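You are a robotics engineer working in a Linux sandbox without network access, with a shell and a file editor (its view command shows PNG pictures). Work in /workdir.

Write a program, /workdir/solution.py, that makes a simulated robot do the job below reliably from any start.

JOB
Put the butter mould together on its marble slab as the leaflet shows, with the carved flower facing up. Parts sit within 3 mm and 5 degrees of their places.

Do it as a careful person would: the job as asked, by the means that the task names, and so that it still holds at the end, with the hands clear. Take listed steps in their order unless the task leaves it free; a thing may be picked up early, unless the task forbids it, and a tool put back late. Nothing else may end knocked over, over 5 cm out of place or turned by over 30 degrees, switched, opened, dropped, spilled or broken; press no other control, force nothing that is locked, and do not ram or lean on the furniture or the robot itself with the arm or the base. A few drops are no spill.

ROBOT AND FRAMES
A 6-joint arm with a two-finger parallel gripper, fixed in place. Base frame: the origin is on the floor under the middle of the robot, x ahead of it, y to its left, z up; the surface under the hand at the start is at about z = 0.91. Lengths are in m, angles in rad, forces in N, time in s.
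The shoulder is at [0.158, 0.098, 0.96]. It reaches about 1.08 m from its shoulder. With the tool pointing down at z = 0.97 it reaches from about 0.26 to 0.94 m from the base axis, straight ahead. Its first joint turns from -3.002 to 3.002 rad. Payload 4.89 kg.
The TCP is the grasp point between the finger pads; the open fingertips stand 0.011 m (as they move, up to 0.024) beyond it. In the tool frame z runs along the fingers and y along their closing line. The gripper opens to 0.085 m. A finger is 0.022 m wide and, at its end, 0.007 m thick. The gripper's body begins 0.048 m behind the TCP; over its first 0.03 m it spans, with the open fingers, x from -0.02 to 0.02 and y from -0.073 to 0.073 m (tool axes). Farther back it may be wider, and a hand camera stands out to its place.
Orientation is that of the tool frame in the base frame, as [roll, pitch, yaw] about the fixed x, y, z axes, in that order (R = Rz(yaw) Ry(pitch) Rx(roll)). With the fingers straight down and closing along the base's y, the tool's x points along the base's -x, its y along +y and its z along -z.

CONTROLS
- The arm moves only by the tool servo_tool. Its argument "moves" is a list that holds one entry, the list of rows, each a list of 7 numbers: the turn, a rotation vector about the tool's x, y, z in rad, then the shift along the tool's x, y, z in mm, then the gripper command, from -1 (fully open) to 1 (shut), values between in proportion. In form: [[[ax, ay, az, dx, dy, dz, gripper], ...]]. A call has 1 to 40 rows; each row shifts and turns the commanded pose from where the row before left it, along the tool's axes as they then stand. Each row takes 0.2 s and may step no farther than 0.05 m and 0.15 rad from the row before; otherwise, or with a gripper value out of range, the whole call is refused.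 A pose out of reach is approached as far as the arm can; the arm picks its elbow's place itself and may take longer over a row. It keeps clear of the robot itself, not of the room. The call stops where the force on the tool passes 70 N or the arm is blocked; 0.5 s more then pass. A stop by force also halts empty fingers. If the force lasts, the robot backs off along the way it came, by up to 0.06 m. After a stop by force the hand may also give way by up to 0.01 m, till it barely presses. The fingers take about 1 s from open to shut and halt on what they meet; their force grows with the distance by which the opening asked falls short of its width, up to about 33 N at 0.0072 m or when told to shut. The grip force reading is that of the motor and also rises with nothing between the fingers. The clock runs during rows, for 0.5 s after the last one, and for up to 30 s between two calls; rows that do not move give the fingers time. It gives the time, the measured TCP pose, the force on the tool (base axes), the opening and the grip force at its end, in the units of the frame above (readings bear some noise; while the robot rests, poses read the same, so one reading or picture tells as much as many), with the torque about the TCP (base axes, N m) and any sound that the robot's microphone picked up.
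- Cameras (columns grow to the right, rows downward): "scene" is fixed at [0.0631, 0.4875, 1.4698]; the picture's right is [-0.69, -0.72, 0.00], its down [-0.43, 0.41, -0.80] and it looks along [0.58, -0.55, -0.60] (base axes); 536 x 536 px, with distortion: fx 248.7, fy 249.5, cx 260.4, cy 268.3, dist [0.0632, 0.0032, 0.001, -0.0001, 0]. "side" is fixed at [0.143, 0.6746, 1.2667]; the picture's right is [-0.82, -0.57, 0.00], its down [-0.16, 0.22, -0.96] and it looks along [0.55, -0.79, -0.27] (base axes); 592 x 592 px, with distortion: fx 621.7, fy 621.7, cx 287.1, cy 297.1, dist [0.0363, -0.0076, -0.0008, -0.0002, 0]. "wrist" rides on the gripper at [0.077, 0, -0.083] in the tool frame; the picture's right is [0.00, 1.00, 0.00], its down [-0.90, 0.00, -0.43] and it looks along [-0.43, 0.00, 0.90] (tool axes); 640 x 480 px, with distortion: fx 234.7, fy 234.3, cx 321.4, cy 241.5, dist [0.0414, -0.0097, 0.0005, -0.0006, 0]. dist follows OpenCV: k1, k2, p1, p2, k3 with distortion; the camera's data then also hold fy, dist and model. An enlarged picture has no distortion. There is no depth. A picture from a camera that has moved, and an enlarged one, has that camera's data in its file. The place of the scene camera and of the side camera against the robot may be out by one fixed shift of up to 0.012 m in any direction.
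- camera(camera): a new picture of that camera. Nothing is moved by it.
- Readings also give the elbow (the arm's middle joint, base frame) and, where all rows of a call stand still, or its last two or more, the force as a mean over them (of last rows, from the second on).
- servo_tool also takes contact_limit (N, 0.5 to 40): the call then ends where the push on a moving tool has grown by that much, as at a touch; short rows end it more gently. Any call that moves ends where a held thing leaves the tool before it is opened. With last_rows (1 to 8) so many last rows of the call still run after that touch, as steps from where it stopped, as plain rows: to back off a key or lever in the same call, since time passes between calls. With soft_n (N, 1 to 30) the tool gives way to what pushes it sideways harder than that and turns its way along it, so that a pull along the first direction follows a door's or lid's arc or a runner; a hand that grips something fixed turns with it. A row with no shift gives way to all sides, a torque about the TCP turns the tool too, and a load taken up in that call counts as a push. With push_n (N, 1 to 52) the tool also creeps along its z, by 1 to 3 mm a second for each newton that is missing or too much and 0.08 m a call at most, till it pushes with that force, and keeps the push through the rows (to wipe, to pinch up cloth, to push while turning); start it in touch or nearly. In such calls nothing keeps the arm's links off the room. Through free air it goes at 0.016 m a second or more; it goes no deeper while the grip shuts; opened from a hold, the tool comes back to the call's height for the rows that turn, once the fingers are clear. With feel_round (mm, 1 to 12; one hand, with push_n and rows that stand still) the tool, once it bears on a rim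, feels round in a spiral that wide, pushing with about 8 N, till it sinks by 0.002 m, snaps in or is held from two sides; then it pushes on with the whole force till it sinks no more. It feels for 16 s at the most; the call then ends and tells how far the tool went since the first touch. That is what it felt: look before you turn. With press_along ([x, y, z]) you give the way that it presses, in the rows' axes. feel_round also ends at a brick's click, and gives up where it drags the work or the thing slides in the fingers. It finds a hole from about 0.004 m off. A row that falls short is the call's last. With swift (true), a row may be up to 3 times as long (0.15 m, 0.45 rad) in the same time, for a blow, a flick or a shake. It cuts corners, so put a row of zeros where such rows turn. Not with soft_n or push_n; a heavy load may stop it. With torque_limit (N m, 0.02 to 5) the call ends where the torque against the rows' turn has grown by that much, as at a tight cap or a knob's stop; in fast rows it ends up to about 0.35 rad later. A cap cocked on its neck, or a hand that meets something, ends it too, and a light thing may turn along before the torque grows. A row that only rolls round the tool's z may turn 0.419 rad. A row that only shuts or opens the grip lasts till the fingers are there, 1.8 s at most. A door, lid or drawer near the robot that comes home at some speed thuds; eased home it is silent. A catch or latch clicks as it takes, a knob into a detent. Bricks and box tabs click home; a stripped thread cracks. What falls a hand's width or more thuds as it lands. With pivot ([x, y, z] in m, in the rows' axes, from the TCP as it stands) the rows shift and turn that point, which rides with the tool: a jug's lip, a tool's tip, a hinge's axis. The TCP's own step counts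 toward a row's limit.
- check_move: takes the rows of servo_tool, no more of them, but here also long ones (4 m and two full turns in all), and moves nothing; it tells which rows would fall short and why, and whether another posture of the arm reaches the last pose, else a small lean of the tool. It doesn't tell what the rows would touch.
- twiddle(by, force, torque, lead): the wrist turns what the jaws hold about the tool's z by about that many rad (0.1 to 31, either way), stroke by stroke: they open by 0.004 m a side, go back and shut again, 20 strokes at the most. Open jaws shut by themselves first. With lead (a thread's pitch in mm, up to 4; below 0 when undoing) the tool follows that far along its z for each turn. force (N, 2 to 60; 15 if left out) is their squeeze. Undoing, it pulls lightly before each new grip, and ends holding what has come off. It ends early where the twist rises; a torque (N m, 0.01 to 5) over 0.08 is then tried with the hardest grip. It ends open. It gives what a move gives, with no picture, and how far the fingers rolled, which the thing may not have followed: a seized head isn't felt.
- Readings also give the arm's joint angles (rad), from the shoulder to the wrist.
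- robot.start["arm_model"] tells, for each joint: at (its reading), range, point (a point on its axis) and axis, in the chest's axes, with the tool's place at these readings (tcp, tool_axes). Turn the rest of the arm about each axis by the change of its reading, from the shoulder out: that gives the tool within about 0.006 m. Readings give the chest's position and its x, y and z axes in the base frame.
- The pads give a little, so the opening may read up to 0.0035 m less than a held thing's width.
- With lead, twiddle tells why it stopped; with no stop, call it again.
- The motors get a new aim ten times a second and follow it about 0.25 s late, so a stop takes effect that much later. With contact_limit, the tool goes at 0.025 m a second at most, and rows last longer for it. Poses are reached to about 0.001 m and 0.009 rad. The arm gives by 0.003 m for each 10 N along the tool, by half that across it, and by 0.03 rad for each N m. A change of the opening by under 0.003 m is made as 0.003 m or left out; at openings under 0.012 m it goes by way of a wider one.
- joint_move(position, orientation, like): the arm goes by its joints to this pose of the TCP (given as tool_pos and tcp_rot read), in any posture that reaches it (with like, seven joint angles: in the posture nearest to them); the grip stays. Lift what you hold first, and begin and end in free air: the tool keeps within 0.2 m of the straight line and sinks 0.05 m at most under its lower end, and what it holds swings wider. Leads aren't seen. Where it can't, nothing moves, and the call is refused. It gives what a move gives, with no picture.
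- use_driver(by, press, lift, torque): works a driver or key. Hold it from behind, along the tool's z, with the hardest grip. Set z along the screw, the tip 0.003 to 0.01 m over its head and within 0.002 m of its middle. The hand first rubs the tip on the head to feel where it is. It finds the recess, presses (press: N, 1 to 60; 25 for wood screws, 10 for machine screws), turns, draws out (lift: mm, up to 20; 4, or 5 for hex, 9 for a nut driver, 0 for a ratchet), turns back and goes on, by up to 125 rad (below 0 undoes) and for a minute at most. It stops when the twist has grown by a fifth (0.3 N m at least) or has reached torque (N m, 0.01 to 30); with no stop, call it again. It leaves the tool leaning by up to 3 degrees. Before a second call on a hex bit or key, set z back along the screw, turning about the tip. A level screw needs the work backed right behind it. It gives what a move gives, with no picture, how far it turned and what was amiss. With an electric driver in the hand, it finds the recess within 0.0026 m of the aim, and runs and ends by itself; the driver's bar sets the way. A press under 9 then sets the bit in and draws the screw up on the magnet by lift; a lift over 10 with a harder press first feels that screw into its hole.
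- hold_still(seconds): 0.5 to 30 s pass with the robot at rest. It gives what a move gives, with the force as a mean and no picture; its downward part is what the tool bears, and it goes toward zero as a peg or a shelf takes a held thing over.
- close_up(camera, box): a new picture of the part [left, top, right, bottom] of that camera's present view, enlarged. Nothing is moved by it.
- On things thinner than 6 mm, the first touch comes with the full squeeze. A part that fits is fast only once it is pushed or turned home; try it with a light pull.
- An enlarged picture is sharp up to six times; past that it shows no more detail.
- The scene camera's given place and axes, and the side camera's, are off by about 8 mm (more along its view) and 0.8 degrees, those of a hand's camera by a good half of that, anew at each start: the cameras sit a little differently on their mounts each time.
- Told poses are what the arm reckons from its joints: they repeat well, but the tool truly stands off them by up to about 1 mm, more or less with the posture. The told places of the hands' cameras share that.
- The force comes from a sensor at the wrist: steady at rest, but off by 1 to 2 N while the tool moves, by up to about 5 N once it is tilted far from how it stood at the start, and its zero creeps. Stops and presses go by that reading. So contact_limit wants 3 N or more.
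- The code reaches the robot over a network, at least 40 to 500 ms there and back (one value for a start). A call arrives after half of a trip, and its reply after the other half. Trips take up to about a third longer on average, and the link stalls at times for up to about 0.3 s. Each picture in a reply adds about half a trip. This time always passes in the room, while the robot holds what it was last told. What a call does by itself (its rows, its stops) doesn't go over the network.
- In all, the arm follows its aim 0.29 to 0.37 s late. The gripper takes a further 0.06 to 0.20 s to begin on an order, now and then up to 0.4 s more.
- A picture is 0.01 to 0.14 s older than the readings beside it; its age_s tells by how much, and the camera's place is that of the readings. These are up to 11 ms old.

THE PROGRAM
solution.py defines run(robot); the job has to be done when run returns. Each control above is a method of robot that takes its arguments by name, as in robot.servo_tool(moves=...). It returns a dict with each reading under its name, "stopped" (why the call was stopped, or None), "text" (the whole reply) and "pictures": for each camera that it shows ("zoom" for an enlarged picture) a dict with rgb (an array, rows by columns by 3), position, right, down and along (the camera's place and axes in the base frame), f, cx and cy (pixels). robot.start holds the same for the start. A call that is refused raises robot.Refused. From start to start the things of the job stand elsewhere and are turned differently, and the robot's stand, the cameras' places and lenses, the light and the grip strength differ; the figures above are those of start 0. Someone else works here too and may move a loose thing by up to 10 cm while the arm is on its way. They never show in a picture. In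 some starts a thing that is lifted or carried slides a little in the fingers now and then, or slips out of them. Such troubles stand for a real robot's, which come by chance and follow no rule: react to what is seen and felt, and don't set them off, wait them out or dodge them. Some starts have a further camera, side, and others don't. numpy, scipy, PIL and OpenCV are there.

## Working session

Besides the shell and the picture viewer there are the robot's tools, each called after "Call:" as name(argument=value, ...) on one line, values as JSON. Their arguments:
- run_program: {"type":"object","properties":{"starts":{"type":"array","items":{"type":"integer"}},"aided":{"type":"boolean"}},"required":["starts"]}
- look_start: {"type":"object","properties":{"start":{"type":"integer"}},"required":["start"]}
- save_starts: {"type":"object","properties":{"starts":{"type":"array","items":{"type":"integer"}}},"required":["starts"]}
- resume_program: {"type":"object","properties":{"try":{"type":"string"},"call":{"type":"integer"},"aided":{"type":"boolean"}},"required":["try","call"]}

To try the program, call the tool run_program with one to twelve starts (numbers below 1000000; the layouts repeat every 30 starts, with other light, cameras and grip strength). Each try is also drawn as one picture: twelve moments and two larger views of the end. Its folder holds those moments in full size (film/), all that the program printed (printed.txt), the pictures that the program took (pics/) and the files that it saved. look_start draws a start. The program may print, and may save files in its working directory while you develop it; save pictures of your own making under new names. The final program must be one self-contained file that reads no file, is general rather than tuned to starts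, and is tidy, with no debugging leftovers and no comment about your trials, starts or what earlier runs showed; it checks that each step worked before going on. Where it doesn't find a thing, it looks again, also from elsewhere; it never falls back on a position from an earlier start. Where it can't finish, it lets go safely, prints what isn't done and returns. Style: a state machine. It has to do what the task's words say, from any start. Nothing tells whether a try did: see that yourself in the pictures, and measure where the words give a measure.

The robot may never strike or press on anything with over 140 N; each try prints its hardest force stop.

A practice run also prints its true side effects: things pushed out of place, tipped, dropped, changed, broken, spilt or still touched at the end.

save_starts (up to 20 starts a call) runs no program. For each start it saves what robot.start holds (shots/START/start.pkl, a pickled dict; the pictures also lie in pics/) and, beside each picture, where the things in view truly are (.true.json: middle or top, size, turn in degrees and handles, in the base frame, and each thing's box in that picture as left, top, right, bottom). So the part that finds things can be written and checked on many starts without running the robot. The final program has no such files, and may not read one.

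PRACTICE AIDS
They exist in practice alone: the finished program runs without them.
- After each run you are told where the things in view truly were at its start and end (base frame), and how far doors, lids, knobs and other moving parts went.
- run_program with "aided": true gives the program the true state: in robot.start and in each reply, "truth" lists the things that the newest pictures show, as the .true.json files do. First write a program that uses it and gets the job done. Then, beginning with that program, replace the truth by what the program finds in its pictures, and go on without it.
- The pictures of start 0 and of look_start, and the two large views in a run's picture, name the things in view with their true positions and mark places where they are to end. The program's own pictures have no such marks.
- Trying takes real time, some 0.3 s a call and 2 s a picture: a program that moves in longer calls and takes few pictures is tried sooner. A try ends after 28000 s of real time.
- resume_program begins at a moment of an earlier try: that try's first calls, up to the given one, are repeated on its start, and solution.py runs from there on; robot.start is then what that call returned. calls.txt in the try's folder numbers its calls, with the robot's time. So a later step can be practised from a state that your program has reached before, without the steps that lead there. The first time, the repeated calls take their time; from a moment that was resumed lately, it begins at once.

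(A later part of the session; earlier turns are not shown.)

```bash
cd /workdir && wc -l src/*.py && cat src/a_base.py src/b_shapes.py
```

```text
   61 src/a_base.py
   93 src/b_shapes.py
  131 src/c_arm.py
  224 src/d_vision.py
  324 src/e_find.py
  226 src/f_plan.py
  433 src/g_job.py
   98 src/vis0.py
   79 src/x_debug.py
   28 src/x_inspect.py
   10 src/x_probe.py
   31 src/x_stage.py
   27 src/x_survey.py
   38 src/xlib.py
 1803 total
import collections
import contextlib
import functools
import itertools

import cv2
import numpy as np
from scipy import ndimage
from scipy.optimize import least_squares
from scipy.spatial.transform import Rotation

MM = 0.001
DEG = np.pi / 180
X, Y, Z = np.eye(3)
inv = np.linalg.inv
norm = np.linalg.norm


# ---------------------------------------------------------------- poses (4 x 4 matrices)

def pose(place=(0, 0, 0), axes=np.eye(3)):
    T = np.eye(4)
    T[:3, :3], T[:3, 3] = axes, place
    return T


def shift(vector):
    return pose(vector)


def turn(vector):
    return pose(axes=cv2.Rodrigues(np.asarray(vector, float))[0])


def about(point, rotation):
    return shift(point) @ turn(rotation) @ shift(-np.asarray(point))


def from_six(six):
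    return shift(six[:3]) @ turn(six[3:6])


def to_six(T):
    return np.r_[T[:3, 3], Rotation.from_matrix(T[:3, :3]).as_rotvec()]


def apply(T, points):
    return points @ T[:3, :3].T + T[:3, 3]


def apart(A, B):
    """Distance and angle between two poses."""
    six = to_six(inv(A) @ B)
    return norm(six[:3]), norm(six[3:])


def blend(A, B, share):
    return A @ from_six(share * to_six(inv(A) @ B))


DOWN = turn(np.pi * Y)


# ---------------------------------------------------------------- shapes

def mirrored(box, *axes):
    """A box (x from, x to, y from, y to, z from, z to, in mm) and its mirror images."""
    boxes = [np.array(box, float).reshape(3, 2)]
    for axis in axes:
        boxes += [b * (1 - 2 * np.eye(3)[axis])[:, None] for b in boxes]
    return [b.ravel() for b in boxes]


def ring(radius, height, upper, lower):
    """Edge points round the z axis (mm), between two faces whose normals rise by so many degrees."""
    rows = []
    for angle in np.linspace(0, 2 * np.pi, round(np.pi * radius), endpoint=False):
        out = np.cos(angle) * X + np.sin(angle) * Y
        faces = [np.cos(rise * DEG) * out + np.sin(rise * DEG) * Z for rise in (upper, lower)]
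        rows.append(np.hstack([(radius * out + height * Z) * MM, np.cross(Z, out), *faces, True]))
    return rows


class Shape:
    """A union of boxes, with points along its outer edges. Round bits get boxes too, but only rings as edges."""

    def __init__(self, boxes, round_bits=(), rings=(), spacing=2, rounding=0.8):
        self.rounding = rounding * MM
        corners = np.array([*boxes, *round_bits], float).reshape(-1, 3, 2) * MM
        self.low, self.high = corners.min(2), corners.max(2)
        self.size = self.high.max(0) - self.low.min(0)
        self.middle = (self.high.max(0) + self.low.min(0)) / 2
        rows = list(rings)
        for index, (low, high) in enumerate(zip(self.low, self.high)):
            for along, a, b in ((X, Y, Z), (Y, Z, X), (Z, X, Y)):
                count = max(2, round((high - low) @ along / (spacing * MM)))
                shares = (np.arange(count)[:, None] + 0.5) / count - 0.5
                for u, v in ((a, b), (a, -b), (-a, b), (-a, -b)):
                    points = (low + high) / 2 + (high - low) * (shares * along + (u + v) / 2)
                    outer = np.all([self.distance(points + 1e-5 * d) > 0 for d in (u - v, v - u, u + v)], 0)
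                    rows += [np.r_[p, along, u, v, index < len(boxes)] for p in points[outer]]
        rows = np.array(rows)
        self.skin = rows[:, :3]
        self.points, self.tangents, self.faces_a, self.faces_b = np.split(rows[rows[:, 12] > 0, :12], 4, 1)
        self.round = np.arange(len(self.points)) < len(rings)

    def distance(self, points):
        """Signed distance from the shape."""
        gap = np.maximum(self.low - points[:, None], points[:, None] - self.high)
        return (norm(np.maximum(gap, 0), axis=2) + np.minimum(gap.max(2), 0)).min(1)

    def entry(self, starts, rays):
        """After how many of their lengths some rays run into the shape."""
        a, b = ((corners - starts[:, None]) / (rays[:, None] + 1e-12) for corners in (self.low, self.high))
        enter, leave = np.minimum(a, b).max(2), np.maximum(a, b).min(2)
        return np.where((enter < leave) & (leave > 0), enter, np.inf).min(1)

    def hides(self, points, eye):
        return self.entry(points, eye - points) < 1


def fingertip(opening):
    """How far the fingertips stand beyond the TCP."""
    return np.sqrt(0.0575 ** 2 - (opening / 2 - 0.0057) ** 2) - 0.033


@functools.lru_cache(None)
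def gripper(opening_mm):
    """The hand in the tool frame."""
    half, tip = opening_mm / 2, fingertip(opening_mm * MM) / MM
    boxes = [(-19.5, 19.5, -22, 22, -62, -48), (-19.5, 19.5, -43, 43, -100, -62), (-38, 38, -38, 38, -290, -100),
             (-55, -30, -16, 16, -122, -82), (38, 98, -15, 15, -128, -83)]
    boxes += mirrored((-11, 11, half, half + 7, tip - 6, tip), 1)
    boxes += mirrored((-11, 11, half, half + 13.5, tip - 37, tip - 6), 1)
    boxes += mirrored((-14, 14, half + 1, half + 31, tip - 55, tip - 37), 1)
    links = (((half + 8, tip - 52), (13, -70)), ((half + 26, tip - 55), (58 + half / 10, -64 - half / 2)))
    for start, end in links:
        for y, z in np.linspace(start, end, 4):
            boxes += mirrored((-19.5, 19.5, y - 7, y + 7, z - 7, z + 7), 1)
    return Shape(boxes, spacing=7)


GROOVE = 12
SLAB = Shape([(-95, 95, -65, 65, -28, -GROOVE), (-49.5, 49.5, -25.5, 25.5, -GROOVE, 0),
              *mirrored((-95, 95, 38.5, 65, -GROOVE, 0), 1), *mirrored((68.5, 95, -38.5, 38.5, -GROOVE, 0), 0),
              *mirrored((60.5, 68.5, -25.5, 25.5, -GROOVE, 0), 0)], mirrored((27, 33, -3, 3, 0, 8), 0), rounding=0)
BLOCK = Shape([(-49, 49, -25, 25, 0, 18)])
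LONG_WALL = Shape([(-68, 68, -1, 6, 0, 66), (-49.5, 49.5, -6, -1, 0, 66), *mirrored((60.5, 68, -6, -1, 0, 66), 0),
                   (-45, 45, 6, 11, 46, 50)])
SHORT_WALL = Shape([(-30.5, 30.5, -5, 5, 0, 66)])
COLLAR = Shape([*mirrored((-81, 81, 39, 51, 0, 16), 1), *mirrored((69, 81, -39, 39, 0, 16), 0)])
PRESSER = Shape([(-48.5, 48.5, -24.5, 24.5, 0, 12)], [(-9, 9, -9, 9, 12, 60), (-17, 17, -17, 17, 60, 78), (-8, 8, -8, 8, 78, 84)],
                ring(10.3, 84.6, 90, 47) + ring(16.6, 78.9, 47, 10))
LEAFLET = Shape([(0, 120, -165, 165, 0, 305)], spacing=100)  # with the space behind it
```

```bash
cd /workdir && cat src/c_arm.py
```

```text
# ---------------------------------------------------------------- the arm

class Trouble(Exception):
    """A step did not work out; the state machine decides how to go on."""


class Kinematics:
    """The arm's joints, from the model that the robot gives."""

    MARGINS = np.array([0.1, 0.1, 0.3, 0.15, 0.1, 0.1])

    def __init__(self, start):
        model = start["arm_model"]
        self.used = norm(model["axis"], axis=1) > 0.5
        self.axes, self.points, self.zero, self.limits = (
            np.array(model[key])[self.used] for key in ("axis", "point", "at", "range"))
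        self.chest = pose(start["chest position"], np.transpose(start["chest axes"]))
        self.tool = pose(model["tcp"], Rotation.from_matrix(np.transpose(model["tool_axes"])).as_matrix())
        self.spare_shoulder(True)

    def spare_shoulder(self, near):
        """Limits the first joint so that the shoulder does not swing into the edge of a counter that is near."""
        self.limits[0, 0] = (-0.92 if near else -np.pi / 2) - self.MARGINS[0]

    def forward(self, joints):
        """The tool's pose, and each joint's axis and a point on it."""
        T, axes, points = self.chest, [], []
        for axis, point, angle in zip(self.axes, self.points, joints - self.zero):
            axes.append(T[:3, :3] @ axis)
            points.append(apply(T, point))
            T = T @ shift(point) @ turn(axis * angle) @ shift(-point)
        return T @ self.tool, np.array(axes), np.array(points)

    def solve(self, goal, joints, care=1.0):
        """Joint angles for a tool pose, well inside their ranges, or None."""
        joints = joints.copy()
        for _ in range(40):
            T, axes, points = self.forward(joints)
            error = np.r_[goal[:3, 3] - T[:3, 3], to_six(goal @ inv(T))[3:]]
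            if norm(error) < 2e-4:
                joints[-1] = (joints[-1] + np.pi) % (2 * np.pi) - np.pi
                room = np.minimum(joints - self.limits[:, 0], self.limits[:, 1] - joints)
                by_post = points[2, :2].max() < 0.04 * care - 0.09  # the elbow, behind the robot on its right
                free = (room > care * self.MARGINS).all() and np.sin(joints[4]) > care * 0.35 and not by_post
                return joints if free else None
            J = np.c_[np.cross(axes, T[:3, 3] - points), axes].T
            step = np.linalg.solve(J.T @ J + 1e-4 * np.eye(6), J.T @ error)
            joints += step / max(1, np.abs(step[:-1]).max() / 0.3)
            joints[2] = max(joints[2], 0.15)  # the elbow stays up
        return None


class Arm:
    """Moves the tool along lists of poses and keeps the newest readings."""

    def __init__(self, robot):
        self.robot = robot
        self.kinematics = Kinematics(robot.start)
        self.note(robot.start)
        self.aim = self.pose
        self.opening = self.width

    def note(self, reply):
        self.reply = reply
        self.pose = pose(reply["tool_pos"], Rotation.from_euler("xyz", reply["tcp_rot"]).as_matrix())
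        self.joints = np.array(reply["joint angles"])[self.kinematics.used]
        self.width = reply["width"]
        self.force = np.array(reply.get("mean force", reply["wrist_force"]))

    def follow(self, poses, **options):
        """Runs one row for each pose; tells whether all of them ran."""
        grip = float(np.clip(1 - 2 * self.opening / 0.085, -1, 1))
        for first in range(0, len(poses), 40):
            rows = []
            for T in poses[first:first + 40]:
                six = to_six(inv(self.aim) @ T)
                rows.append([*six[3:].tolist(), *(six[:3] / MM).tolist(), grip])
                self.aim = T
            self.note(self.robot.servo_tool(moves=[rows], **options))
            if self.reply["stopped"] or "out of reach" in self.reply["text"]:
                self.aim = self.pose
                return False
        self.aim = blend(self.aim, self.pose, 0.4)
        return True

    @staticmethod
    def line(start, goal, step):
        distance, angle = apart(start, goal)
        count = int(max(distance / step, angle / 0.12)) + 1
        return [blend(start, goal, (k + 1) / count) for k in range(count)]

    def slide(self, goal, step=0.02, **options):
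        return self.follow(self.line(self.aim, goal, step) + [goal], **options)

    def sweep(self, start, start_joints, goal, goal_joints, step):
        """Poses on the way that the joints take, drawn to a straight line where the arm reaches that."""
        distance = norm(goal[:3, 3] - start[:3, 3])
        count = int(1.3 * max(distance / step, np.abs(goal_joints - start_joints).sum() / 0.2)) + 2
        shares = np.linspace(0, 1, count + 1)
        shares = 0.5 * shares + 0.25 * (1 - np.cos(np.pi * shares))
        joints = start_joints + shares[:, None] * (goal_joints - start_joints)
        curved = [self.kinematics.forward(angles)[0] for angles in joints]
        first, last = inv(curved[0]) @ start, inv(curved[-1]) @ goal
        curved = [T @ blend(first, last, s) for s, T in zip(shares, curved)]
        straight = [pose((1 - s) * start[:3, 3] + s * goal[:3, 3], T[:3, :3]) for s, T in zip(shares, curved)]
        reached = all(self.kinematics.solve(T, angles, 0.6) is not None for T, angles in zip(straight[1:], joints[1:]))
        return (straight if reached else curved)[1:]

    def path(self, corners, step):
        """Poses from the present aim through some corners, or None if one of these is out of reach."""
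        poses, joints = [self.aim], self.joints
        for corner in corners:
            reached = self.kinematics.solve(corner, joints, 0.7)
            if reached is None:
                return None
            if max(apart(poses[-1], corner)) > 1e-3:
                poses += self.sweep(poses[-1], joints, corner, reached, step)
            joints = reached
        return poses[1:] + [corners[-1]]

    def swing(self, corners, step=0.04):
        poses = [self.aim]
        for T in self.path(corners, step):
            poses += self.line(poses[-1], T, 0.045)
        return self.follow(poses[1:])

    def set_fingers(self, opening, rows=3):
        self.opening = opening
        self.follow([self.aim] * rows)
```

```bash
cd /workdir && cat src/g_job.py
```

```text
# ---------------------------------------------------------------- the job

FLAT = [2 * MM, 2 * MM, 0.5 * MM, 0.003, 0.003, 0.02]  # how far the slab may be off where it was last seen
HOVER = 12 * MM  # how far over the other parts a part is lined up


class Eye:
    """Takes pictures with the hand camera."""

    LEVEL = COUNTER + 0.3

    def __init__(self, arm, planner):
        self.arm, self.planner = arm, planner
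        told = inv(arm.pose) @ camera_pose(arm.robot.start["pictures"]["wrist"])
        along = told[:3, 2] * (1 - Y) / norm(told[:3, 2] * (1 - Y))
        self.mount = Mount(pose(told[:3, 3] * (1 - Y), np.transpose([Y, np.cross(along, Y), along])))
        self.lens = self.view(arm.robot.start["pictures"]["wrist"])

    def view(self, picture, width=None):
        return View(picture, self.mount, self.arm.width if width is None else width)

    def picture(self):
        return self.arm.robot.camera(camera="wrist")["pictures"]["wrist"]

    def pixels(self, tool, points):
        return self.lens.pixels(apply(inv(tool @ self.mount.told @ self.mount.error), points))

    def close_up(self, points, border=16):
        """An enlarged view that takes in some points."""
        pixels, size = self.pixels(self.arm.pose, points), np.array(self.lens.rgb.shape[1::-1])
        low, high = np.clip([pixels.min(0) - border, pixels.max(0) + border], 0, size)
        extent = size * np.clip(((high - low) / size).max(), 1 / 6, 0.9)
        low = np.clip((low + high - extent) / 2, 0, size - extent)
        box = [int(value) for value in (*low, *(low + extent))]
        return self.view(self.arm.robot.close_up(camera="wrist", box=box)["pictures"]["zoom"])

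    def vantage(self, point, offset):
        """A tool pose, above everything, from which the camera sees a point from about a given side."""
        options = []
        for nearer, yaw, lean in itertools.product((0, 0.04, 0.08, 0.13, 0.2), range(-165, 180, 30), (0, 20)):
            eye = point + offset - nearer * outward(point - HANDY)
            tool = leaning(eye, yaw, lean)
            tool[:3, 3] = np.r_[(eye - tool[:3, :3] @ self.mount.told[:3, 3])[:2], self.LEVEL]
            column, row = (self.pixels(tool, point) - self.lens.centre) / self.lens.focal
            in_view = abs(column) < 0.55 and -0.6 < row < -0.02
            joints = self.planner.reach(tool) if in_view and not self.planner.shuns(tool) else None
            if joints is not None:
                sight = np.linspace(point, apply(tool, self.mount.told[:3, 3]), 12)[2:]
                hidden = self.planner.ground.distance(sight).min() < 0.01
                roll = abs(joints[-1] - self.arm.joints[-1])
                options.append((25 * nearer + lean / 30 + 4 * hidden + 0.6 * min(roll, np.pi) + 0.1 * roll, tool))
        if not options:
            raise Trouble("a part is too far away to look at")
        return min(options, key=lambda option: option[0])[1]


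class Job:
    """The state machine: each state is a method that returns the next state, or None at the end."""

    # Tool x, y, yaw and lean for the pictures that map the counter.
    SURVEY = [(0.72, -0.2, 90, 0), (0.5, -0.3, 0, 0), (0.5, 0, 0, 0), (0.5, 0.28, 0, 0), (0.78, -0.02, 0, 0),
              (0.74, 0.2, -90, 0), (0.88, 0.05, -130, 20), (0.87, -0.17, -170, 20)]
    # Tool yaw and pitch for the pictures of the slab that calibrate the camera.
    SIGHTS = [(-100, 15), (0, 25), (0, 0), (100, 15)]
    # Sideways steps (mm, along and across a part) that are tried when it stands on a rim.
    NUDGES = [(0, 0), (0, 0.9), (0, -0.9), (1, 0), (-1, 0), (1, 0.9), (-1, -0.9), (-1, 0.9), (1, -0.9),
              (0, 1.8), (0, -1.8), (2, 0), (-2, 0), (2, 1), (-2, -1), (-2, 1), (2, -1)]
    ROUNDS = [3, 9, len(NUDGES)]  # how many of them are tried after each lining up
    MOST_TROUBLES, MOST_STEPS, MOST_MOVES = 14, 220, 4

    def __init__(self, robot):
        self.arm = Arm(robot)
        self.planner = Planner(self.arm)
        self.eye = Eye(self.arm, self.planner)
        self.slab, self.parts = None, []
        self.part = self.place = self.grip = None  # what is being worked on
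        self.held = None  # the part's pose in the tool frame, while the fingers hold it
        self.goal = None  # where it is to go: in the slab's frame if it has a place, else in the base frame
        self.seat = None  # the same in the frame of the arm's readings
        self.doubts = []  # points where a closer look showed no part, or one for which there was no grip
        self.troubles = self.surveys = self.rounds = 0

    def run(self):
        state = self.survey
        for step in itertools.count():
            try:
                state = self.let_go if step == self.MOST_STEPS else state
                state = state()
                if state is None:
                    break
            except (Trouble, self.arm.robot.Refused) as trouble:
                print(f"{state.__name__}: {trouble}")
                self.troubles += 1
                self.arm.aim = self.arm.pose
                if state in (self.let_go, self.finish):
                    break
                state = self.recover if self.troubles < self.MOST_TROUBLES else self.let_go
        for place in self.open_places():
            print(f"Not done: the {place.name} is not in its place.")

    # ---- helpers

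    def open_places(self):
        return [place for place in PLACES if not any(part.place is place for part in self.parts)]

    def travel(self, goal):
        load = self.part if self.held is not None else None
        arrived = self.arm.swing(self.planner.way(goal, load, self.held), 0.03 if load else 0.04)
        if load:
            self.feel_hold()
        if not arrived:
            self.planner.avoid.append(goal)
            raise Trouble("the arm was stopped on its way")

    def lift(self):
        low, top = self.planner.lifts(self.arm.aim)
        self.arm.slide(low, 0.007)
        self.arm.slide(top, 0.015)

    def rise(self):
        """Goes up to the level for looking, and nearer to the base where the arm needs that."""
        for level in (min(self.arm.pose[2, 3] + 0.07, Eye.LEVEL), Eye.LEVEL):
            goals = [shift((level - self.arm.aim[2, 3]) * Z - pull * outward(self.arm.aim[:3, 3])) @ self.arm.aim
                     for pull in np.arange(0, 0.2, 0.02)]
            self.arm.slide(next((goal for goal in goals if self.planner.reach(goal) is not None), goals[0]), 0.04)

    def feel_hold(self):
        self.part.pose = self.arm.pose @ self.held
        if self.arm.width < 5 * MM:
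            self.held = None
            raise Trouble("the part has slipped out of the fingers")

    def look_at_hold(self):
        """Measures how the part sits between the fingers."""
        shape, pads = self.part.shape, (fingertip(self.grip.width) - 5 * MM) * Z
        points = apply(self.held, shape.skin)
        view = self.eye.close_up(apply(self.arm.pose, points[points[:, 0] > -15 * MM]), 24)
        held, frame = settle(view, shape, self.held, pads), view.tool @ shift(pads)
        spins = (0, 4, -4, 9, -9, 15, -15) if shape is PRESSER else (0,)  # a round knob can also spin
        spread = [MM, 0.5 * MM, 0.5 * MM, 0.006, 0.006, 0.03 if shape is PRESSER else 0.006]
        fits = [fit(shape, view.tool @ held @ turn(spin * DEG * Z), [view], spread, 2.4 * MM, frame=view.tool)
                for spin in spins]
        if max(f.share for f in fits) < (0.5 if shape is PRESSER else 0.7):
            for roll, pitch in itertools.product((0, 8, -8, 16, -16), (0, 7, -7)):
                guess = view.tool @ about(pads, (roll * X + pitch * Y) * DEG) @ held
                fits.append(fit(shape, guess, [view], [3 * MM, MM, 3 * MM, 0.1, 0.1, 0.03], 6 * MM, frame=frame))
        seen = max(fits, key=lambda f: f.share)
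        if seen.share < 0.4:
            raise Trouble("the part has shifted too far in the fingers")
        self.part.pose, self.held = seen.pose, inv(view.tool) @ seen.pose

    def height(self):
        """How far the held part stands over its seat."""
        return apply(self.arm.pose @ self.held, self.part.shape.middle)[2] - apply(self.seat, self.part.shape.middle)[2]

    def views_of(self, thing, across):
        """Close views of a thing from two opposite sides."""
        views = []
        for side in sorted((across, -across), key=lambda side: (thing.middle - self.arm.aim[:3, 3]) @ side):
            self.travel(self.eye.vantage(thing.middle, 0.11 * side))
            views.append(self.eye.close_up(np.vstack([apply(T, shape.skin) for shape, T in (thing, self.part)])))
        return views

    def move_slab(self, T):
        for part in self.parts:
            if part.place:
                part.pose = T @ inv(self.slab.pose) @ part.pose
        self.slab.pose = T

    def look_at_slab(self, views, reach=3 * MM):
        seen = fit(SLAB, self.slab.pose, views, FLAT, reach, self.parts)
        if seen.share < 0.5:
            raise Trouble("the slab is no longer where it was seen")
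        self.move_slab(seen.pose)

    def seats(self):
        """The open places of the part's kind, each with the ways round in which the part fills it."""
        turns = [np.eye(4)] if self.part.shape is LONG_WALL else [np.eye(4), HALF_TURN]
        return [(place, place.pose @ T) for place in self.open_places() if place.shape is self.part.shape for T in turns]

    def calibrate(self, views):
        """Looks at the slab from several sides, to learn how the camera truly sits and where the slab lies."""
        for slab in search(SLAB, views, 1, []):
            views = []
            for yaw, pitch in self.SIGHTS:
                tools = [shift(slab[:3, 3]) @ turn(yaw * DEG * Z) @ DOWN @ turn(tilt * DEG * Y)
                         @ shift(-apply(self.eye.mount.told, 0.28 * Z)) for tilt in (pitch, 25, 35, 15, 0)]
                tool = next((tool for tool in tools if self.planner.reach(tool) is not None), None)
                if tool is not None and self.arm.swing([tool]):
                    views.append(self.eye.close_up(apply(slab, SLAB.skin), 30))
            if len(views) > 2:
                slab, misfit = calibrate(self.eye.mount, slab, views)
                if misfit < 1.5 * MM:
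                    return slab
        raise Trouble("the slab is not seen clearly")

    # ---- states

    def survey(self):
        """Maps the counter and finds the slab and the loose parts; each time from somewhat other places."""
        self.rise()
        self.arm.opening = 0.085
        inward, twist = 0.05 * (self.surveys % 4), (0, 25, -25)[self.surveys % 3]
        self.surveys += 1
        pictures = []
        for x, y, yaw, lean in self.SURVEY:
            stop = leaning([x + inward * (HANDY[0] - x), y + inward * (HANDY[1] - y), Eye.LEVEL + 0.01], yaw + twist, lean)
            if self.planner.reach(stop) is not None and self.arm.swing([stop]):
                pictures.append(self.eye.picture())
        if self.slab is None:
            self.eye.mount.balance([self.eye.view(picture) for picture in pictures])
            views = [self.eye.view(picture) for picture in pictures]
            self.arm.kinematics.spare_shoulder(counter_is_near(views))
            self.slab = Part(SLAB, self.calibrate(views))
        views = [self.eye.view(picture) for picture in pictures]
        loose = [part for part in self.parts if not part.place]
        self.parts = [part for part in self.parts if part.place]
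        if fit(SLAB, self.slab.pose, views, FLAT, 3 * MM, self.parts).share < 0.7:
            for T in search(SLAB, views, 1, []):
                self.move_slab(min(T, T @ HALF_TURN, key=lambda T: apart(T, self.slab.pose)[1]))
        leaflet = Part(LEAFLET, find_leaflet(views))
        for thorough, shape in itertools.product((False, True), (COLLAR, BLOCK, PRESSER, LONG_WALL, SHORT_WALL)):
            count = sum(place.shape is shape for place in PLACES) - sum(part.shape is shape for part in self.parts)
            if count:
                hints = [part.pose for part in loose if part.shape is shape]
                hints += [self.slab.pose @ place.pose for place in self.open_places() if place.shape is shape and thorough]
                found = search(shape, views, count, [leaflet, self.slab, *self.parts], hints, self.doubts, thorough)
                self.parts += [Part(shape, T) for T in found]
        self.planner.things = [self.slab, *self.parts]
        self.planner.ground = Ground(views, self.planner.things, leaflet.pose)
        return self.choose

    def choose(self):
        """Takes up the leaflet's next step, with the fitting part that is nearest to the slab."""
        if not self.open_places():
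            return self.finish
        place = self.open_places()[0]
        loose = [part for part in self.parts if part.shape is place.shape and not part.place]
        if not loose:
            raise Trouble(f"the {place.name} is not in sight")
        self.part = min(loose, key=lambda part: norm(part.middle - self.slab.middle)
                        + sum(norm(part.middle - point) < 0.02 for point in self.doubts))
        return self.inspect

    def inspect(self):
        """Looks at the part from both sides, to tell exactly how it stands."""
        part = self.part
        views = self.views_of(part, outward(part.pose[:3, 2 if part.up[1] else 1]))
        seen = identify(part.shape, part.pose, views, self.planner.others(part), 7 * MM)
        if seen.share < 0.5:
            self.doubts.append(part.middle)
            raise Trouble("the part is no longer where it was seen")
        part.pose = seen.pose
        flipped = part.pose @ about(part.shape.middle, np.pi * Y)
        if part.shape is BLOCK and flower_sign(flipped, views) > flower_sign(part.pose, views):
            part.pose = flipped
        if part.shape in (SHORT_WALL, COLLAR) and part.up[2] < 0:
            part.pose = flipped
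        for place, goal in self.seats():
            distance, angle = apart(self.slab.pose @ goal, part.pose)
            if distance < 2.5 * MM and angle < 3 * DEG:
                part.place, part.pose = place, self.slab.pose @ goal
                return self.choose
        return self.plan

    def plan(self):
        """Chooses a grip, and where the part goes with it: into the mould, or first to a free spot."""
        part, planner = self.part, self.planner
        if part.up[2] == 1:
            seats = self.seats()
            goals = [self.slab.pose @ shift(place.drop * Z) @ goal for place, goal in seats]
            options = ((grip, goals) for grip in upright_grips(part.shape))
            choice = planner.choose(part, options, 0.05 if part.moves else 0.3)
            if choice:
                self.grip = choice[0]
                self.place, self.goal = next(seat for seat, goal in zip(seats, goals) if goal is choice[1])
                return self.take
        choice = planner.put_aside(part) if part.moves < self.MOST_MOVES else None
        if choice is None:
            self.doubts.append(part.middle)
            planner.avoid.clear()
            raise Trouble("no grip leaves room for the hand")
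        self.place, (self.grip, self.goal) = None, choice
        return self.take

    def take(self):
        """Grips the part and lifts it, looking again on the way down to it."""
        arm, part, grip = self.arm, self.part, self.grip
        arm.opening = grip.opening
        self.travel(self.planner.lifts(part.pose @ grip.tool)[1])
        for height, step in ((0.025, 0.005), (0, 0.003)):
            view = self.eye.close_up(apply(part.pose, part.shape.skin))
            spread = [2 * MM, 2 * MM, 0.5 * MM, 0.006, 0.006, 0.03]
            seen = fit(part.shape, part.pose, [view], spread, 4 * MM, self.planner.others(part))
            if seen.share < 0.5:
                raise Trouble("the part is no longer where it was seen")
            part.pose = seen.pose
            goal = shift(height * Z) @ arm.pose @ inv(view.tool) @ part.pose @ grip.tool
            if not arm.slide(goal, step, contact_limit=5) and apart(arm.pose, goal)[0] > 3 * MM:
                self.planner.avoid.append(part.pose @ grip.tool)
                raise Trouble("the fingers met something on their way down")
        arm.set_fingers(0, 5)
        if abs(arm.width + MM - grip.width) > 3.5 * MM:
            self.planner.avoid.append(goal)
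            raise Trouble("the fingers did not close on the part as planned")
        self.held = from_six(to_six(inv(arm.pose) @ goal) * [1, 0, 1, 0, 1, 0]) @ inv(grip.tool)
        self.lift()
        self.feel_hold()
        return self.carry if self.place else self.set_down

    def carry(self):
        """Brings the part over its place."""
        self.travel(shift((self.place.entry + HOVER + 0.02) * Z) @ self.slab.pose @ self.goal @ inv(self.held))
        self.rounds = 0
        return self.line_up

    def line_up(self):
        """Lines the part up with its place, by sight."""
        arm, hover = self.arm, shift((self.place.entry + HOVER) * Z)
        for _ in range(5):
            self.look_at_hold()
            view = self.eye.close_up(apply(self.slab.pose, SLAB.skin))
            self.look_at_slab([view])
            self.seat = arm.pose @ inv(view.tool) @ self.slab.pose @ self.goal
            tool = shift(self.place.drop * Z) @ self.seat @ inv(self.held)
            if self.planner.tool_margin(tool, self.grip.width + RELEASE, self.part, care=0.6) < -0.25:
                raise Trouble("the part has slid so far that the hand would not clear the mould")
            distance, angle = apart(arm.pose @ self.held, hover @ self.seat)
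            if distance < 1.5 * MM and angle < 0.7 * DEG:
                break
            arm.slide(hover @ self.seat @ inv(self.held) @ inv(arm.pose) @ arm.aim, 0.008)
            self.feel_hold()
        return self.insert

    def insert(self):
        """Lowers the part by feel. On a rim it is tried a little to the side, and after that lined up anew."""
        arm, place = self.arm, self.place
        centre, lowest = arm.aim[:3, 3], self.height()
        nudges = allowed = self.NUDGES[:self.ROUNDS[self.rounds]]
        while True:
            depth = self.height() - (place.drop or -1.5 * MM)
            through = arm.slide(shift(-depth * Z) @ arm.aim, 0.0012, contact_limit=4)
            self.feel_hold()
            if through or self.height() < place.home:
                return self.release
            if self.height() < lowest - 4 * MM:
                centre, lowest, nudges = arm.aim[:3, 3], self.height(), allowed
            if not nudges:
                break
            raised = shift(3 * MM * Z) @ arm.aim
            aside = (centre - raised[:3, 3]) * (1 - Z) + self.seat[:3, :2] @ nudges[0] * MM
            arm.follow([raised, shift(aside) @ raised, shift(aside) @ raised])
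            nudges = nudges[1:]
        self.rounds += 1
        if self.rounds == len(self.ROUNDS):
            raise Trouble("the part does not go in")
        arm.slide(shift((place.entry + HOVER - self.height()) * Z) @ arm.aim, 0.004)
        self.feel_hold()
        return self.line_up

    def set_down(self):
        """Stands the part on a free spot of the counter."""
        arm = self.arm
        self.seat = self.goal
        self.travel(shift(0.04 * Z) @ self.seat @ inv(self.held))
        with contextlib.suppress(Trouble):
            self.look_at_hold()
        arm.slide(shift(0.015 * Z) @ self.seat @ inv(self.held) @ inv(arm.pose) @ arm.aim, 0.008)
        arm.slide(shift(-(self.height() + 6 * MM) * Z) @ arm.aim, 0.001, contact_limit=3)
        self.feel_hold()
        if self.height() > 12 * MM:
            self.planner.avoid.append(self.seat @ inv(self.held))
            raise Trouble("something lies on the free spot")
        self.place = None
        self.part.moves += 1
        return self.release

    def release(self):
        self.arm.set_fingers(self.grip.width + RELEASE, 4)
        self.held = None
        self.lift()
        return self.check if self.place else self.inspect

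    def check(self):
        """Looks from two sides whether the part sits in its place."""
        part = self.part
        part.pose = self.slab.pose @ self.goal
        views = self.views_of(self.slab, outward(part.pose[:3, 1]))
        self.look_at_slab(views)
        seat = self.slab.pose @ self.goal
        seen = fit(part.shape, seat, views, [3 * MM] * 3 + [0.03] * 3, 2.4 * MM, self.planner.others(part))
        part.pose = seen.pose
        distance, angle = apart(seat, seen.pose)
        if seen.share < 0.5 or distance > 2.8 * MM or angle > 3 * DEG:
            raise Trouble(f"the {self.place.name} does not sit in its place")
        part.place, part.pose = self.place, seat
        return self.choose

    def recover(self):
        """Backs away, puts down what the hand still holds, and looks at everything anew."""
        arm, part = self.arm, self.part
        if self.held is None or arm.width < 5 * MM:
            self.held = None
            arm.set_fingers(max(arm.width, self.grip.opening if self.grip else 0))
            return self.survey
        if arm.pose[2, 3] < Eye.LEVEL - 0.1:
            self.lift()
        self.feel_hold()
        grip = self.grip._replace(tool=inv(self.held))
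        for goal in self.planner.resting_poses(part, part.up):
            if self.planner.grip_margin(part, grip, goal, grip.width + RELEASE, 0.3) > 0.3:
                self.goal = goal
                return self.set_down
        return self.let_go

    def let_go(self):
        """Gives up: lowers what the hand still holds until it rests on something, and opens the fingers."""
        arm = self.arm
        if self.held is not None:
            arm.slide(shift((COUNTER - arm.aim[2, 3]) * Z) @ arm.aim, 0.003, contact_limit=4)
            self.held = None
        arm.set_fingers(min(arm.width + 12 * MM, 0.085))
        return self.finish

    def finish(self):
        """Takes the hand clear."""
        self.rise()


def run(robot):
    Job(robot).run()
```

```bash
cd /workdir && cat src/d_vision.py
```

```text
# ---------------------------------------------------------------- pictures and pose fitting

COUNTER = 0.91
BOARD, RAILS = 10 * MM, 27 * MM  # tops of the boards, and of the rails that hide a standing wall's foot
WHITE = 210.0
Fit = collections.namedtuple("Fit", "pose share evidence")


def camera_pose(picture):
    axes = np.transpose([picture["right"], picture["down"], picture["along"]])
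    return pose(picture["position"], Rotation.from_matrix(axes).as_matrix())


class Mount:
    """Where the hand camera sits on the tool, as told and how far it truly is off that, and its white."""

    def __init__(self, told):
        self.told, self.error, self.white = told, np.eye(4), np.full(3, WHITE)

    def balance(self, views):
        colours = np.concatenate([view.rgb[::2, ::2][view.free[::2, ::2] > 0] for view in views])
        bright = whiteness(colours) > np.percentile(whiteness(colours), 99)
        self.white = self.white * np.median(colours[bright], 0) / WHITE


class View:
    """A picture of the hand camera without distortion, with a mask of what the hand leaves free."""

    def __init__(self, picture, mount, width):
        self.mount, self.told = mount, camera_pose(picture)
        self.focal = np.array([picture["f"], picture.get("fy", picture["f"])])
        self.centre = np.array([picture["cx"], picture["cy"]])
        rgb = (picture["rgb"] * (WHITE / mount.white)).astype(np.float32)
        valid = np.ones(rgb.shape[:2], np.float32)
        if "dist" in picture:
            K = np.vstack([np.c_[np.diag(self.focal), self.centre], Z])
            rgb, valid = (cv2.undistort(image, K, np.array(picture["dist"], float)) for image in (rgb, valid))
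        self.rgb = cv2.GaussianBlur(rgb, (0, 0), 0.7)
        hand = self.cover(gripper(round(width / MM)), self.tool)
        self.free = cv2.erode(((valid > 0.99) & ~hand).astype(np.uint8), np.ones((5, 5), np.uint8))

    @property
    def pose(self):
        return self.told @ self.mount.error

    @property
    def tool(self):
        return self.told @ inv(self.mount.told)

    def cover(self, shape, T):
        """The pixels that a shape takes up."""
        mask = np.zeros(self.rgb.shape[:2], np.uint8)
        for low, high in zip(shape.low, shape.high):
            corners = apply(inv(self.pose) @ T, np.array(list(itertools.product(*zip(low, high)))))
            if corners[:, 2].min() > 0.01:
                cv2.fillConvexPoly(mask, cv2.convexHull(self.pixels(corners).astype(np.int32)), 1)
        return mask > 0

    def pixels(self, points):
        """Pixels of points in the camera's frame."""
        return points[..., :2] / np.maximum(points[..., 2:], 0.005) * self.focal + self.centre

    def project(self, points):
        return self.pixels(apply(inv(self.pose), points))

    @staticmethod
    def sample(image, pixels):
        pixels = np.atleast_3d(pixels).astype(np.float32) if pixels.ndim == 3 else pixels[None].astype(np.float32)
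        return cv2.remap(image, pixels[..., 0], pixels[..., 1], cv2.INTER_LINEAR)


def ramp(values, low, high):
    return np.clip((values - low) / (high - low), 0, 1)


def woodiness(rgb):
    return rgb[..., 0] + 0.3 * rgb[..., 1] - 1.3 * rgb[..., 2]


def whiteness(rgb):
    return rgb.min(-1)


class Edges:
    """Where a shape's edges show in a picture, looked for near where a pose puts them."""

    def __init__(self, view, shape, T, reach, others=(), rough=False):
        self.view, self.count = view, 0
        to_camera, eye = inv(view.pose) @ T, apply(inv(T), view.pose[:3, 3])
        outward = shape.faces_a + shape.faces_b
        rays = eye - shape.points
        facing = np.sum([(rays * faces).sum(1) > 0 for faces in (shape.faces_a, shape.faces_b)], 0)
        outline = (facing == 1) | shape.round
        if shape is SLAB:
            outline |= shape.points[:, 2] > -1e-6
        seen = (facing > 0) & ~shape.hides(shape.points + 1e-4 * outward, eye) & (outline | (not rough))
        if shape in (LONG_WALL, SHORT_WALL) and apply(T, shape.middle)[2] > COUNTER + RAILS:
            seen &= apply(T, shape.points)[:, 2] > COUNTER + RAILS
        for other, place in others:
            between = inv(place) @ T
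            seen[seen] = ~other.hides(apply(between, (shape.points + 3e-4 * outward)[seen]), apply(between, eye))
        bulge = np.where(outline[:, None], np.cross(shape.tangents, rays), outward)
        bulge *= (np.sign((bulge * outward).sum(1)) / (norm(bulge, axis=1) + 1e-12))[:, None]
        points = shape.points + shape.rounding * (bulge - outward)
        pixels = view.pixels(apply(to_camera, points))
        along = view.pixels(apply(to_camera, points + 1e-4 * shape.tangents)) - pixels
        length = norm(along, axis=1) + 1e-12
        along /= length[:, None]
        normals = np.c_[-along[:, 1], along[:, 0]]
        out = view.pixels(apply(to_camera, points + 1e-4 * outward)) - pixels
        normals *= np.where((out * normals).sum(1) < 0, -1, 1)[:, None]
        self.scale = view.focal[0] / norm(eye - shape.middle)
        reach = max(2.0, reach * self.scale)
        for side in (-2, 2):
            seen &= view.sample(view.free, pixels + side * normals)[0] > 0
        self.points, self.outline = points[seen], outline[seen]
        self.normals, pixels, along = normals[seen], pixels[seen], along[seen]
        self.dense = np.minimum(length[seen] * 2 * MM / 1e-4 / 3, 1)
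        self.count = len(self.points)
        if not self.count:
            return
        steps = np.arange(-np.ceil(reach) - 1, np.ceil(reach) + 1.1, 0.5)
        across = pixels[:, None] + self.normals[:, None] * steps[None, :, None]
        colours = np.mean([view.sample(view.rgb, across + k * along[:, None]) for k in (-1.5, 0, 1.5)], 0)
        tone = whiteness(colours) if shape is SLAB else woodiness(colours)
        falling = tone[:, :-2] - tone[:, 2:]
        slope = falling if rough else norm(colours[:, 2:] - colours[:, :-2], axis=2)
        slope = slope * (view.sample(view.free, across)[:, 1:-1] > 0)
        steps, rows = steps[2:-2], np.arange(self.count)
        peaks = np.where((slope[:, 1:-1] >= slope[:, :-2]) & (slope[:, 1:-1] >= slope[:, 2:]), slope[:, 1:-1], 0)
        best = np.argmax(peaks * np.exp(-0.5 * (steps / reach) ** 2), 1)
        before, at, after = (slope[rows, best + k] for k in range(3))
        self.offsets = steps[best] + 0.25 * (before - after) / np.minimum(before - 2 * at + after, -1e-6)
        self.strength = peaks[rows, best]
        self.offsets[self.strength <= 0] = 0
        self.falling = falling[rows, best + 1]
        self.found = pixels + self.normals * self.offsets[:, None]
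        self.weights = self.dense * np.clip((self.strength - 3) / 15, 0, 1) * np.where(self.outline, 1, 0.3)

    def misses(self, T):
        """Pixel distances between the edges found and those of a pose."""
        return ((self.view.project(apply(T, self.points)) - self.found) * self.normals).sum(1)

    def hits(self, T):
        """Whether each edge shows where a pose puts it."""
        plain = np.where(self.outline & (self.falling > 3), 1, ramp(self.strength, 6, 16))
        return plain * (np.abs(self.misses(T)) < max(1.2, 0.9 * MM * self.scale))


def descend(groups, misses, size, spread, softness):
    """Robust least squares for a few numbers with a normal prior around zero."""
    weights = np.concatenate([g.weights for g in groups])
    x = np.zeros(size)
    for _ in range(6):
        r = misses(x)
        J = np.transpose([(misses(x + 1e-6 * e) - r) / 1e-6 for e in np.eye(size)])
        w = weights / (1 + (r / softness) ** 2) / (4 * softness) ** 2
        x -= np.linalg.solve(J.T @ (J * w[:, None]) + np.diag(spread[0] ** -2.0),
                             J.T @ (w * r) + (x + spread[1]) / spread[0] ** 2)
    return x


def fit(shape, guess, views, spread, reach=6 * MM, others=(), frame=None):
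    """The pose near a guess that best explains the pictures, and the share of its outline that shows there.

    spread: how far the guess may be off, as shift and turn in a frame (by default the base's axes).
    """
    frame = shift(apply(guess, shape.middle)) if frame is None else frame
    six = np.zeros(6)

    def moved(x):
        return frame @ from_six(x) @ inv(frame) @ guess

    reaches = [reach]
    while reaches[-1] > 1.5 * MM:
        reaches.append(0.6 * reaches[-1])
    for reach in reaches + [1 * MM]:
        groups = [Edges(view, shape, moved(six), reach, others, rough=reach > 1.5 * MM) for view in views]
        groups = [g for g in groups if g.count]
        if not groups:
            return Fit(guess, 0.0, 0.0)
        softness = np.concatenate([np.full(g.count, max(0.5, reach * g.scale / 4)) for g in groups])
        six += descend(groups, lambda x: np.concatenate([g.misses(moved(six + x)) for g in groups]), 6,
                       (np.array(spread), six), softness)
    T = moved(six)
    hit, dense, outline = (np.concatenate(column) for column in zip(*((g.hits(T), g.dense, g.outline) for g in groups)))
    return Fit(T, (dense * outline) @ hit / (dense @ outline + 10), dense @ (hit - 0.4))


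def settle(view, shape, held, pads):
    """A held part's pose in the tool frame after sinking and swinging between the pads, told by its cross edges."""
    edges = Edges(view, shape, view.tool @ held, MM)
    across = np.abs(edges.normals[:, 1]) > 0.9
    if not across.any():
        return held
    change = view.rgb[:-4] - view.rgb[4:]
    plain, fading = ramp(norm(change, axis=2), 3, 12), ramp(woodiness(change), 3, 12)
    images = [ndimage.maximum_filter(np.pad(image, ((2, 2), (0, 0))), (3, 1)) * view.free
              for image in (plain, (plain + fading) / 2, (plain + ramp(-woodiness(change), 3, 12)) / 2)]
    kinds = np.where(edges.outline, np.where(edges.normals[:, 1] > 0, 1, 2), 0)[across]
    slides = np.array(list(itertools.product(np.arange(0, 10.1, 0.5), np.arange(-30, 30.1, 0.5))))
    poses = [shift(-sink * MM * view.tool[2, :3] * (1 - Y)) @ about(pads, swing * DEG * Y) @ held for sink, swing in slides]
    pixels = view.project(np.array([apply(view.tool @ T, edges.points[across]) for T in poses]))
    scores = np.choose(kinds, [view.sample(image, pixels) for image in images]).mean(1)
    size = norm(slides, axis=1)
    best = np.argmax(scores - 0.06 * np.minimum(size, 2.5) - 0.004 * size)
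    return poses[best] if size[best] > 1.2 else held


def calibrate(mount, slab, views):
    """Finds the camera's error and the slab's pose from pictures of the slab from several sides."""
    loose = [0.02] * 3 + [0.05] * 3
    seen = [inv(view.pose) @ fit(SLAB, slab, [view], loose, 14 * MM).pose for view in views]
    lever = np.repeat([1, 0.1], 3) / MM

    def misfit(x):
        return np.concatenate([lever * to_six(inv(slab @ from_six(x[6:])) @ view.told @ from_six(x[:6]) @ T)
                               for view, T in zip(views, seen)] + [x[:6] * np.repeat([20, 10], 3)])

    result = least_squares(misfit, np.r_[to_six(mount.error), np.zeros(6)], loss="soft_l1", f_scale=0.3, x_scale=MM)
    mount.error = from_six(result.x[:6])
    return slab @ from_six(result.x[6:]), np.abs(result.fun).max() * MM
```

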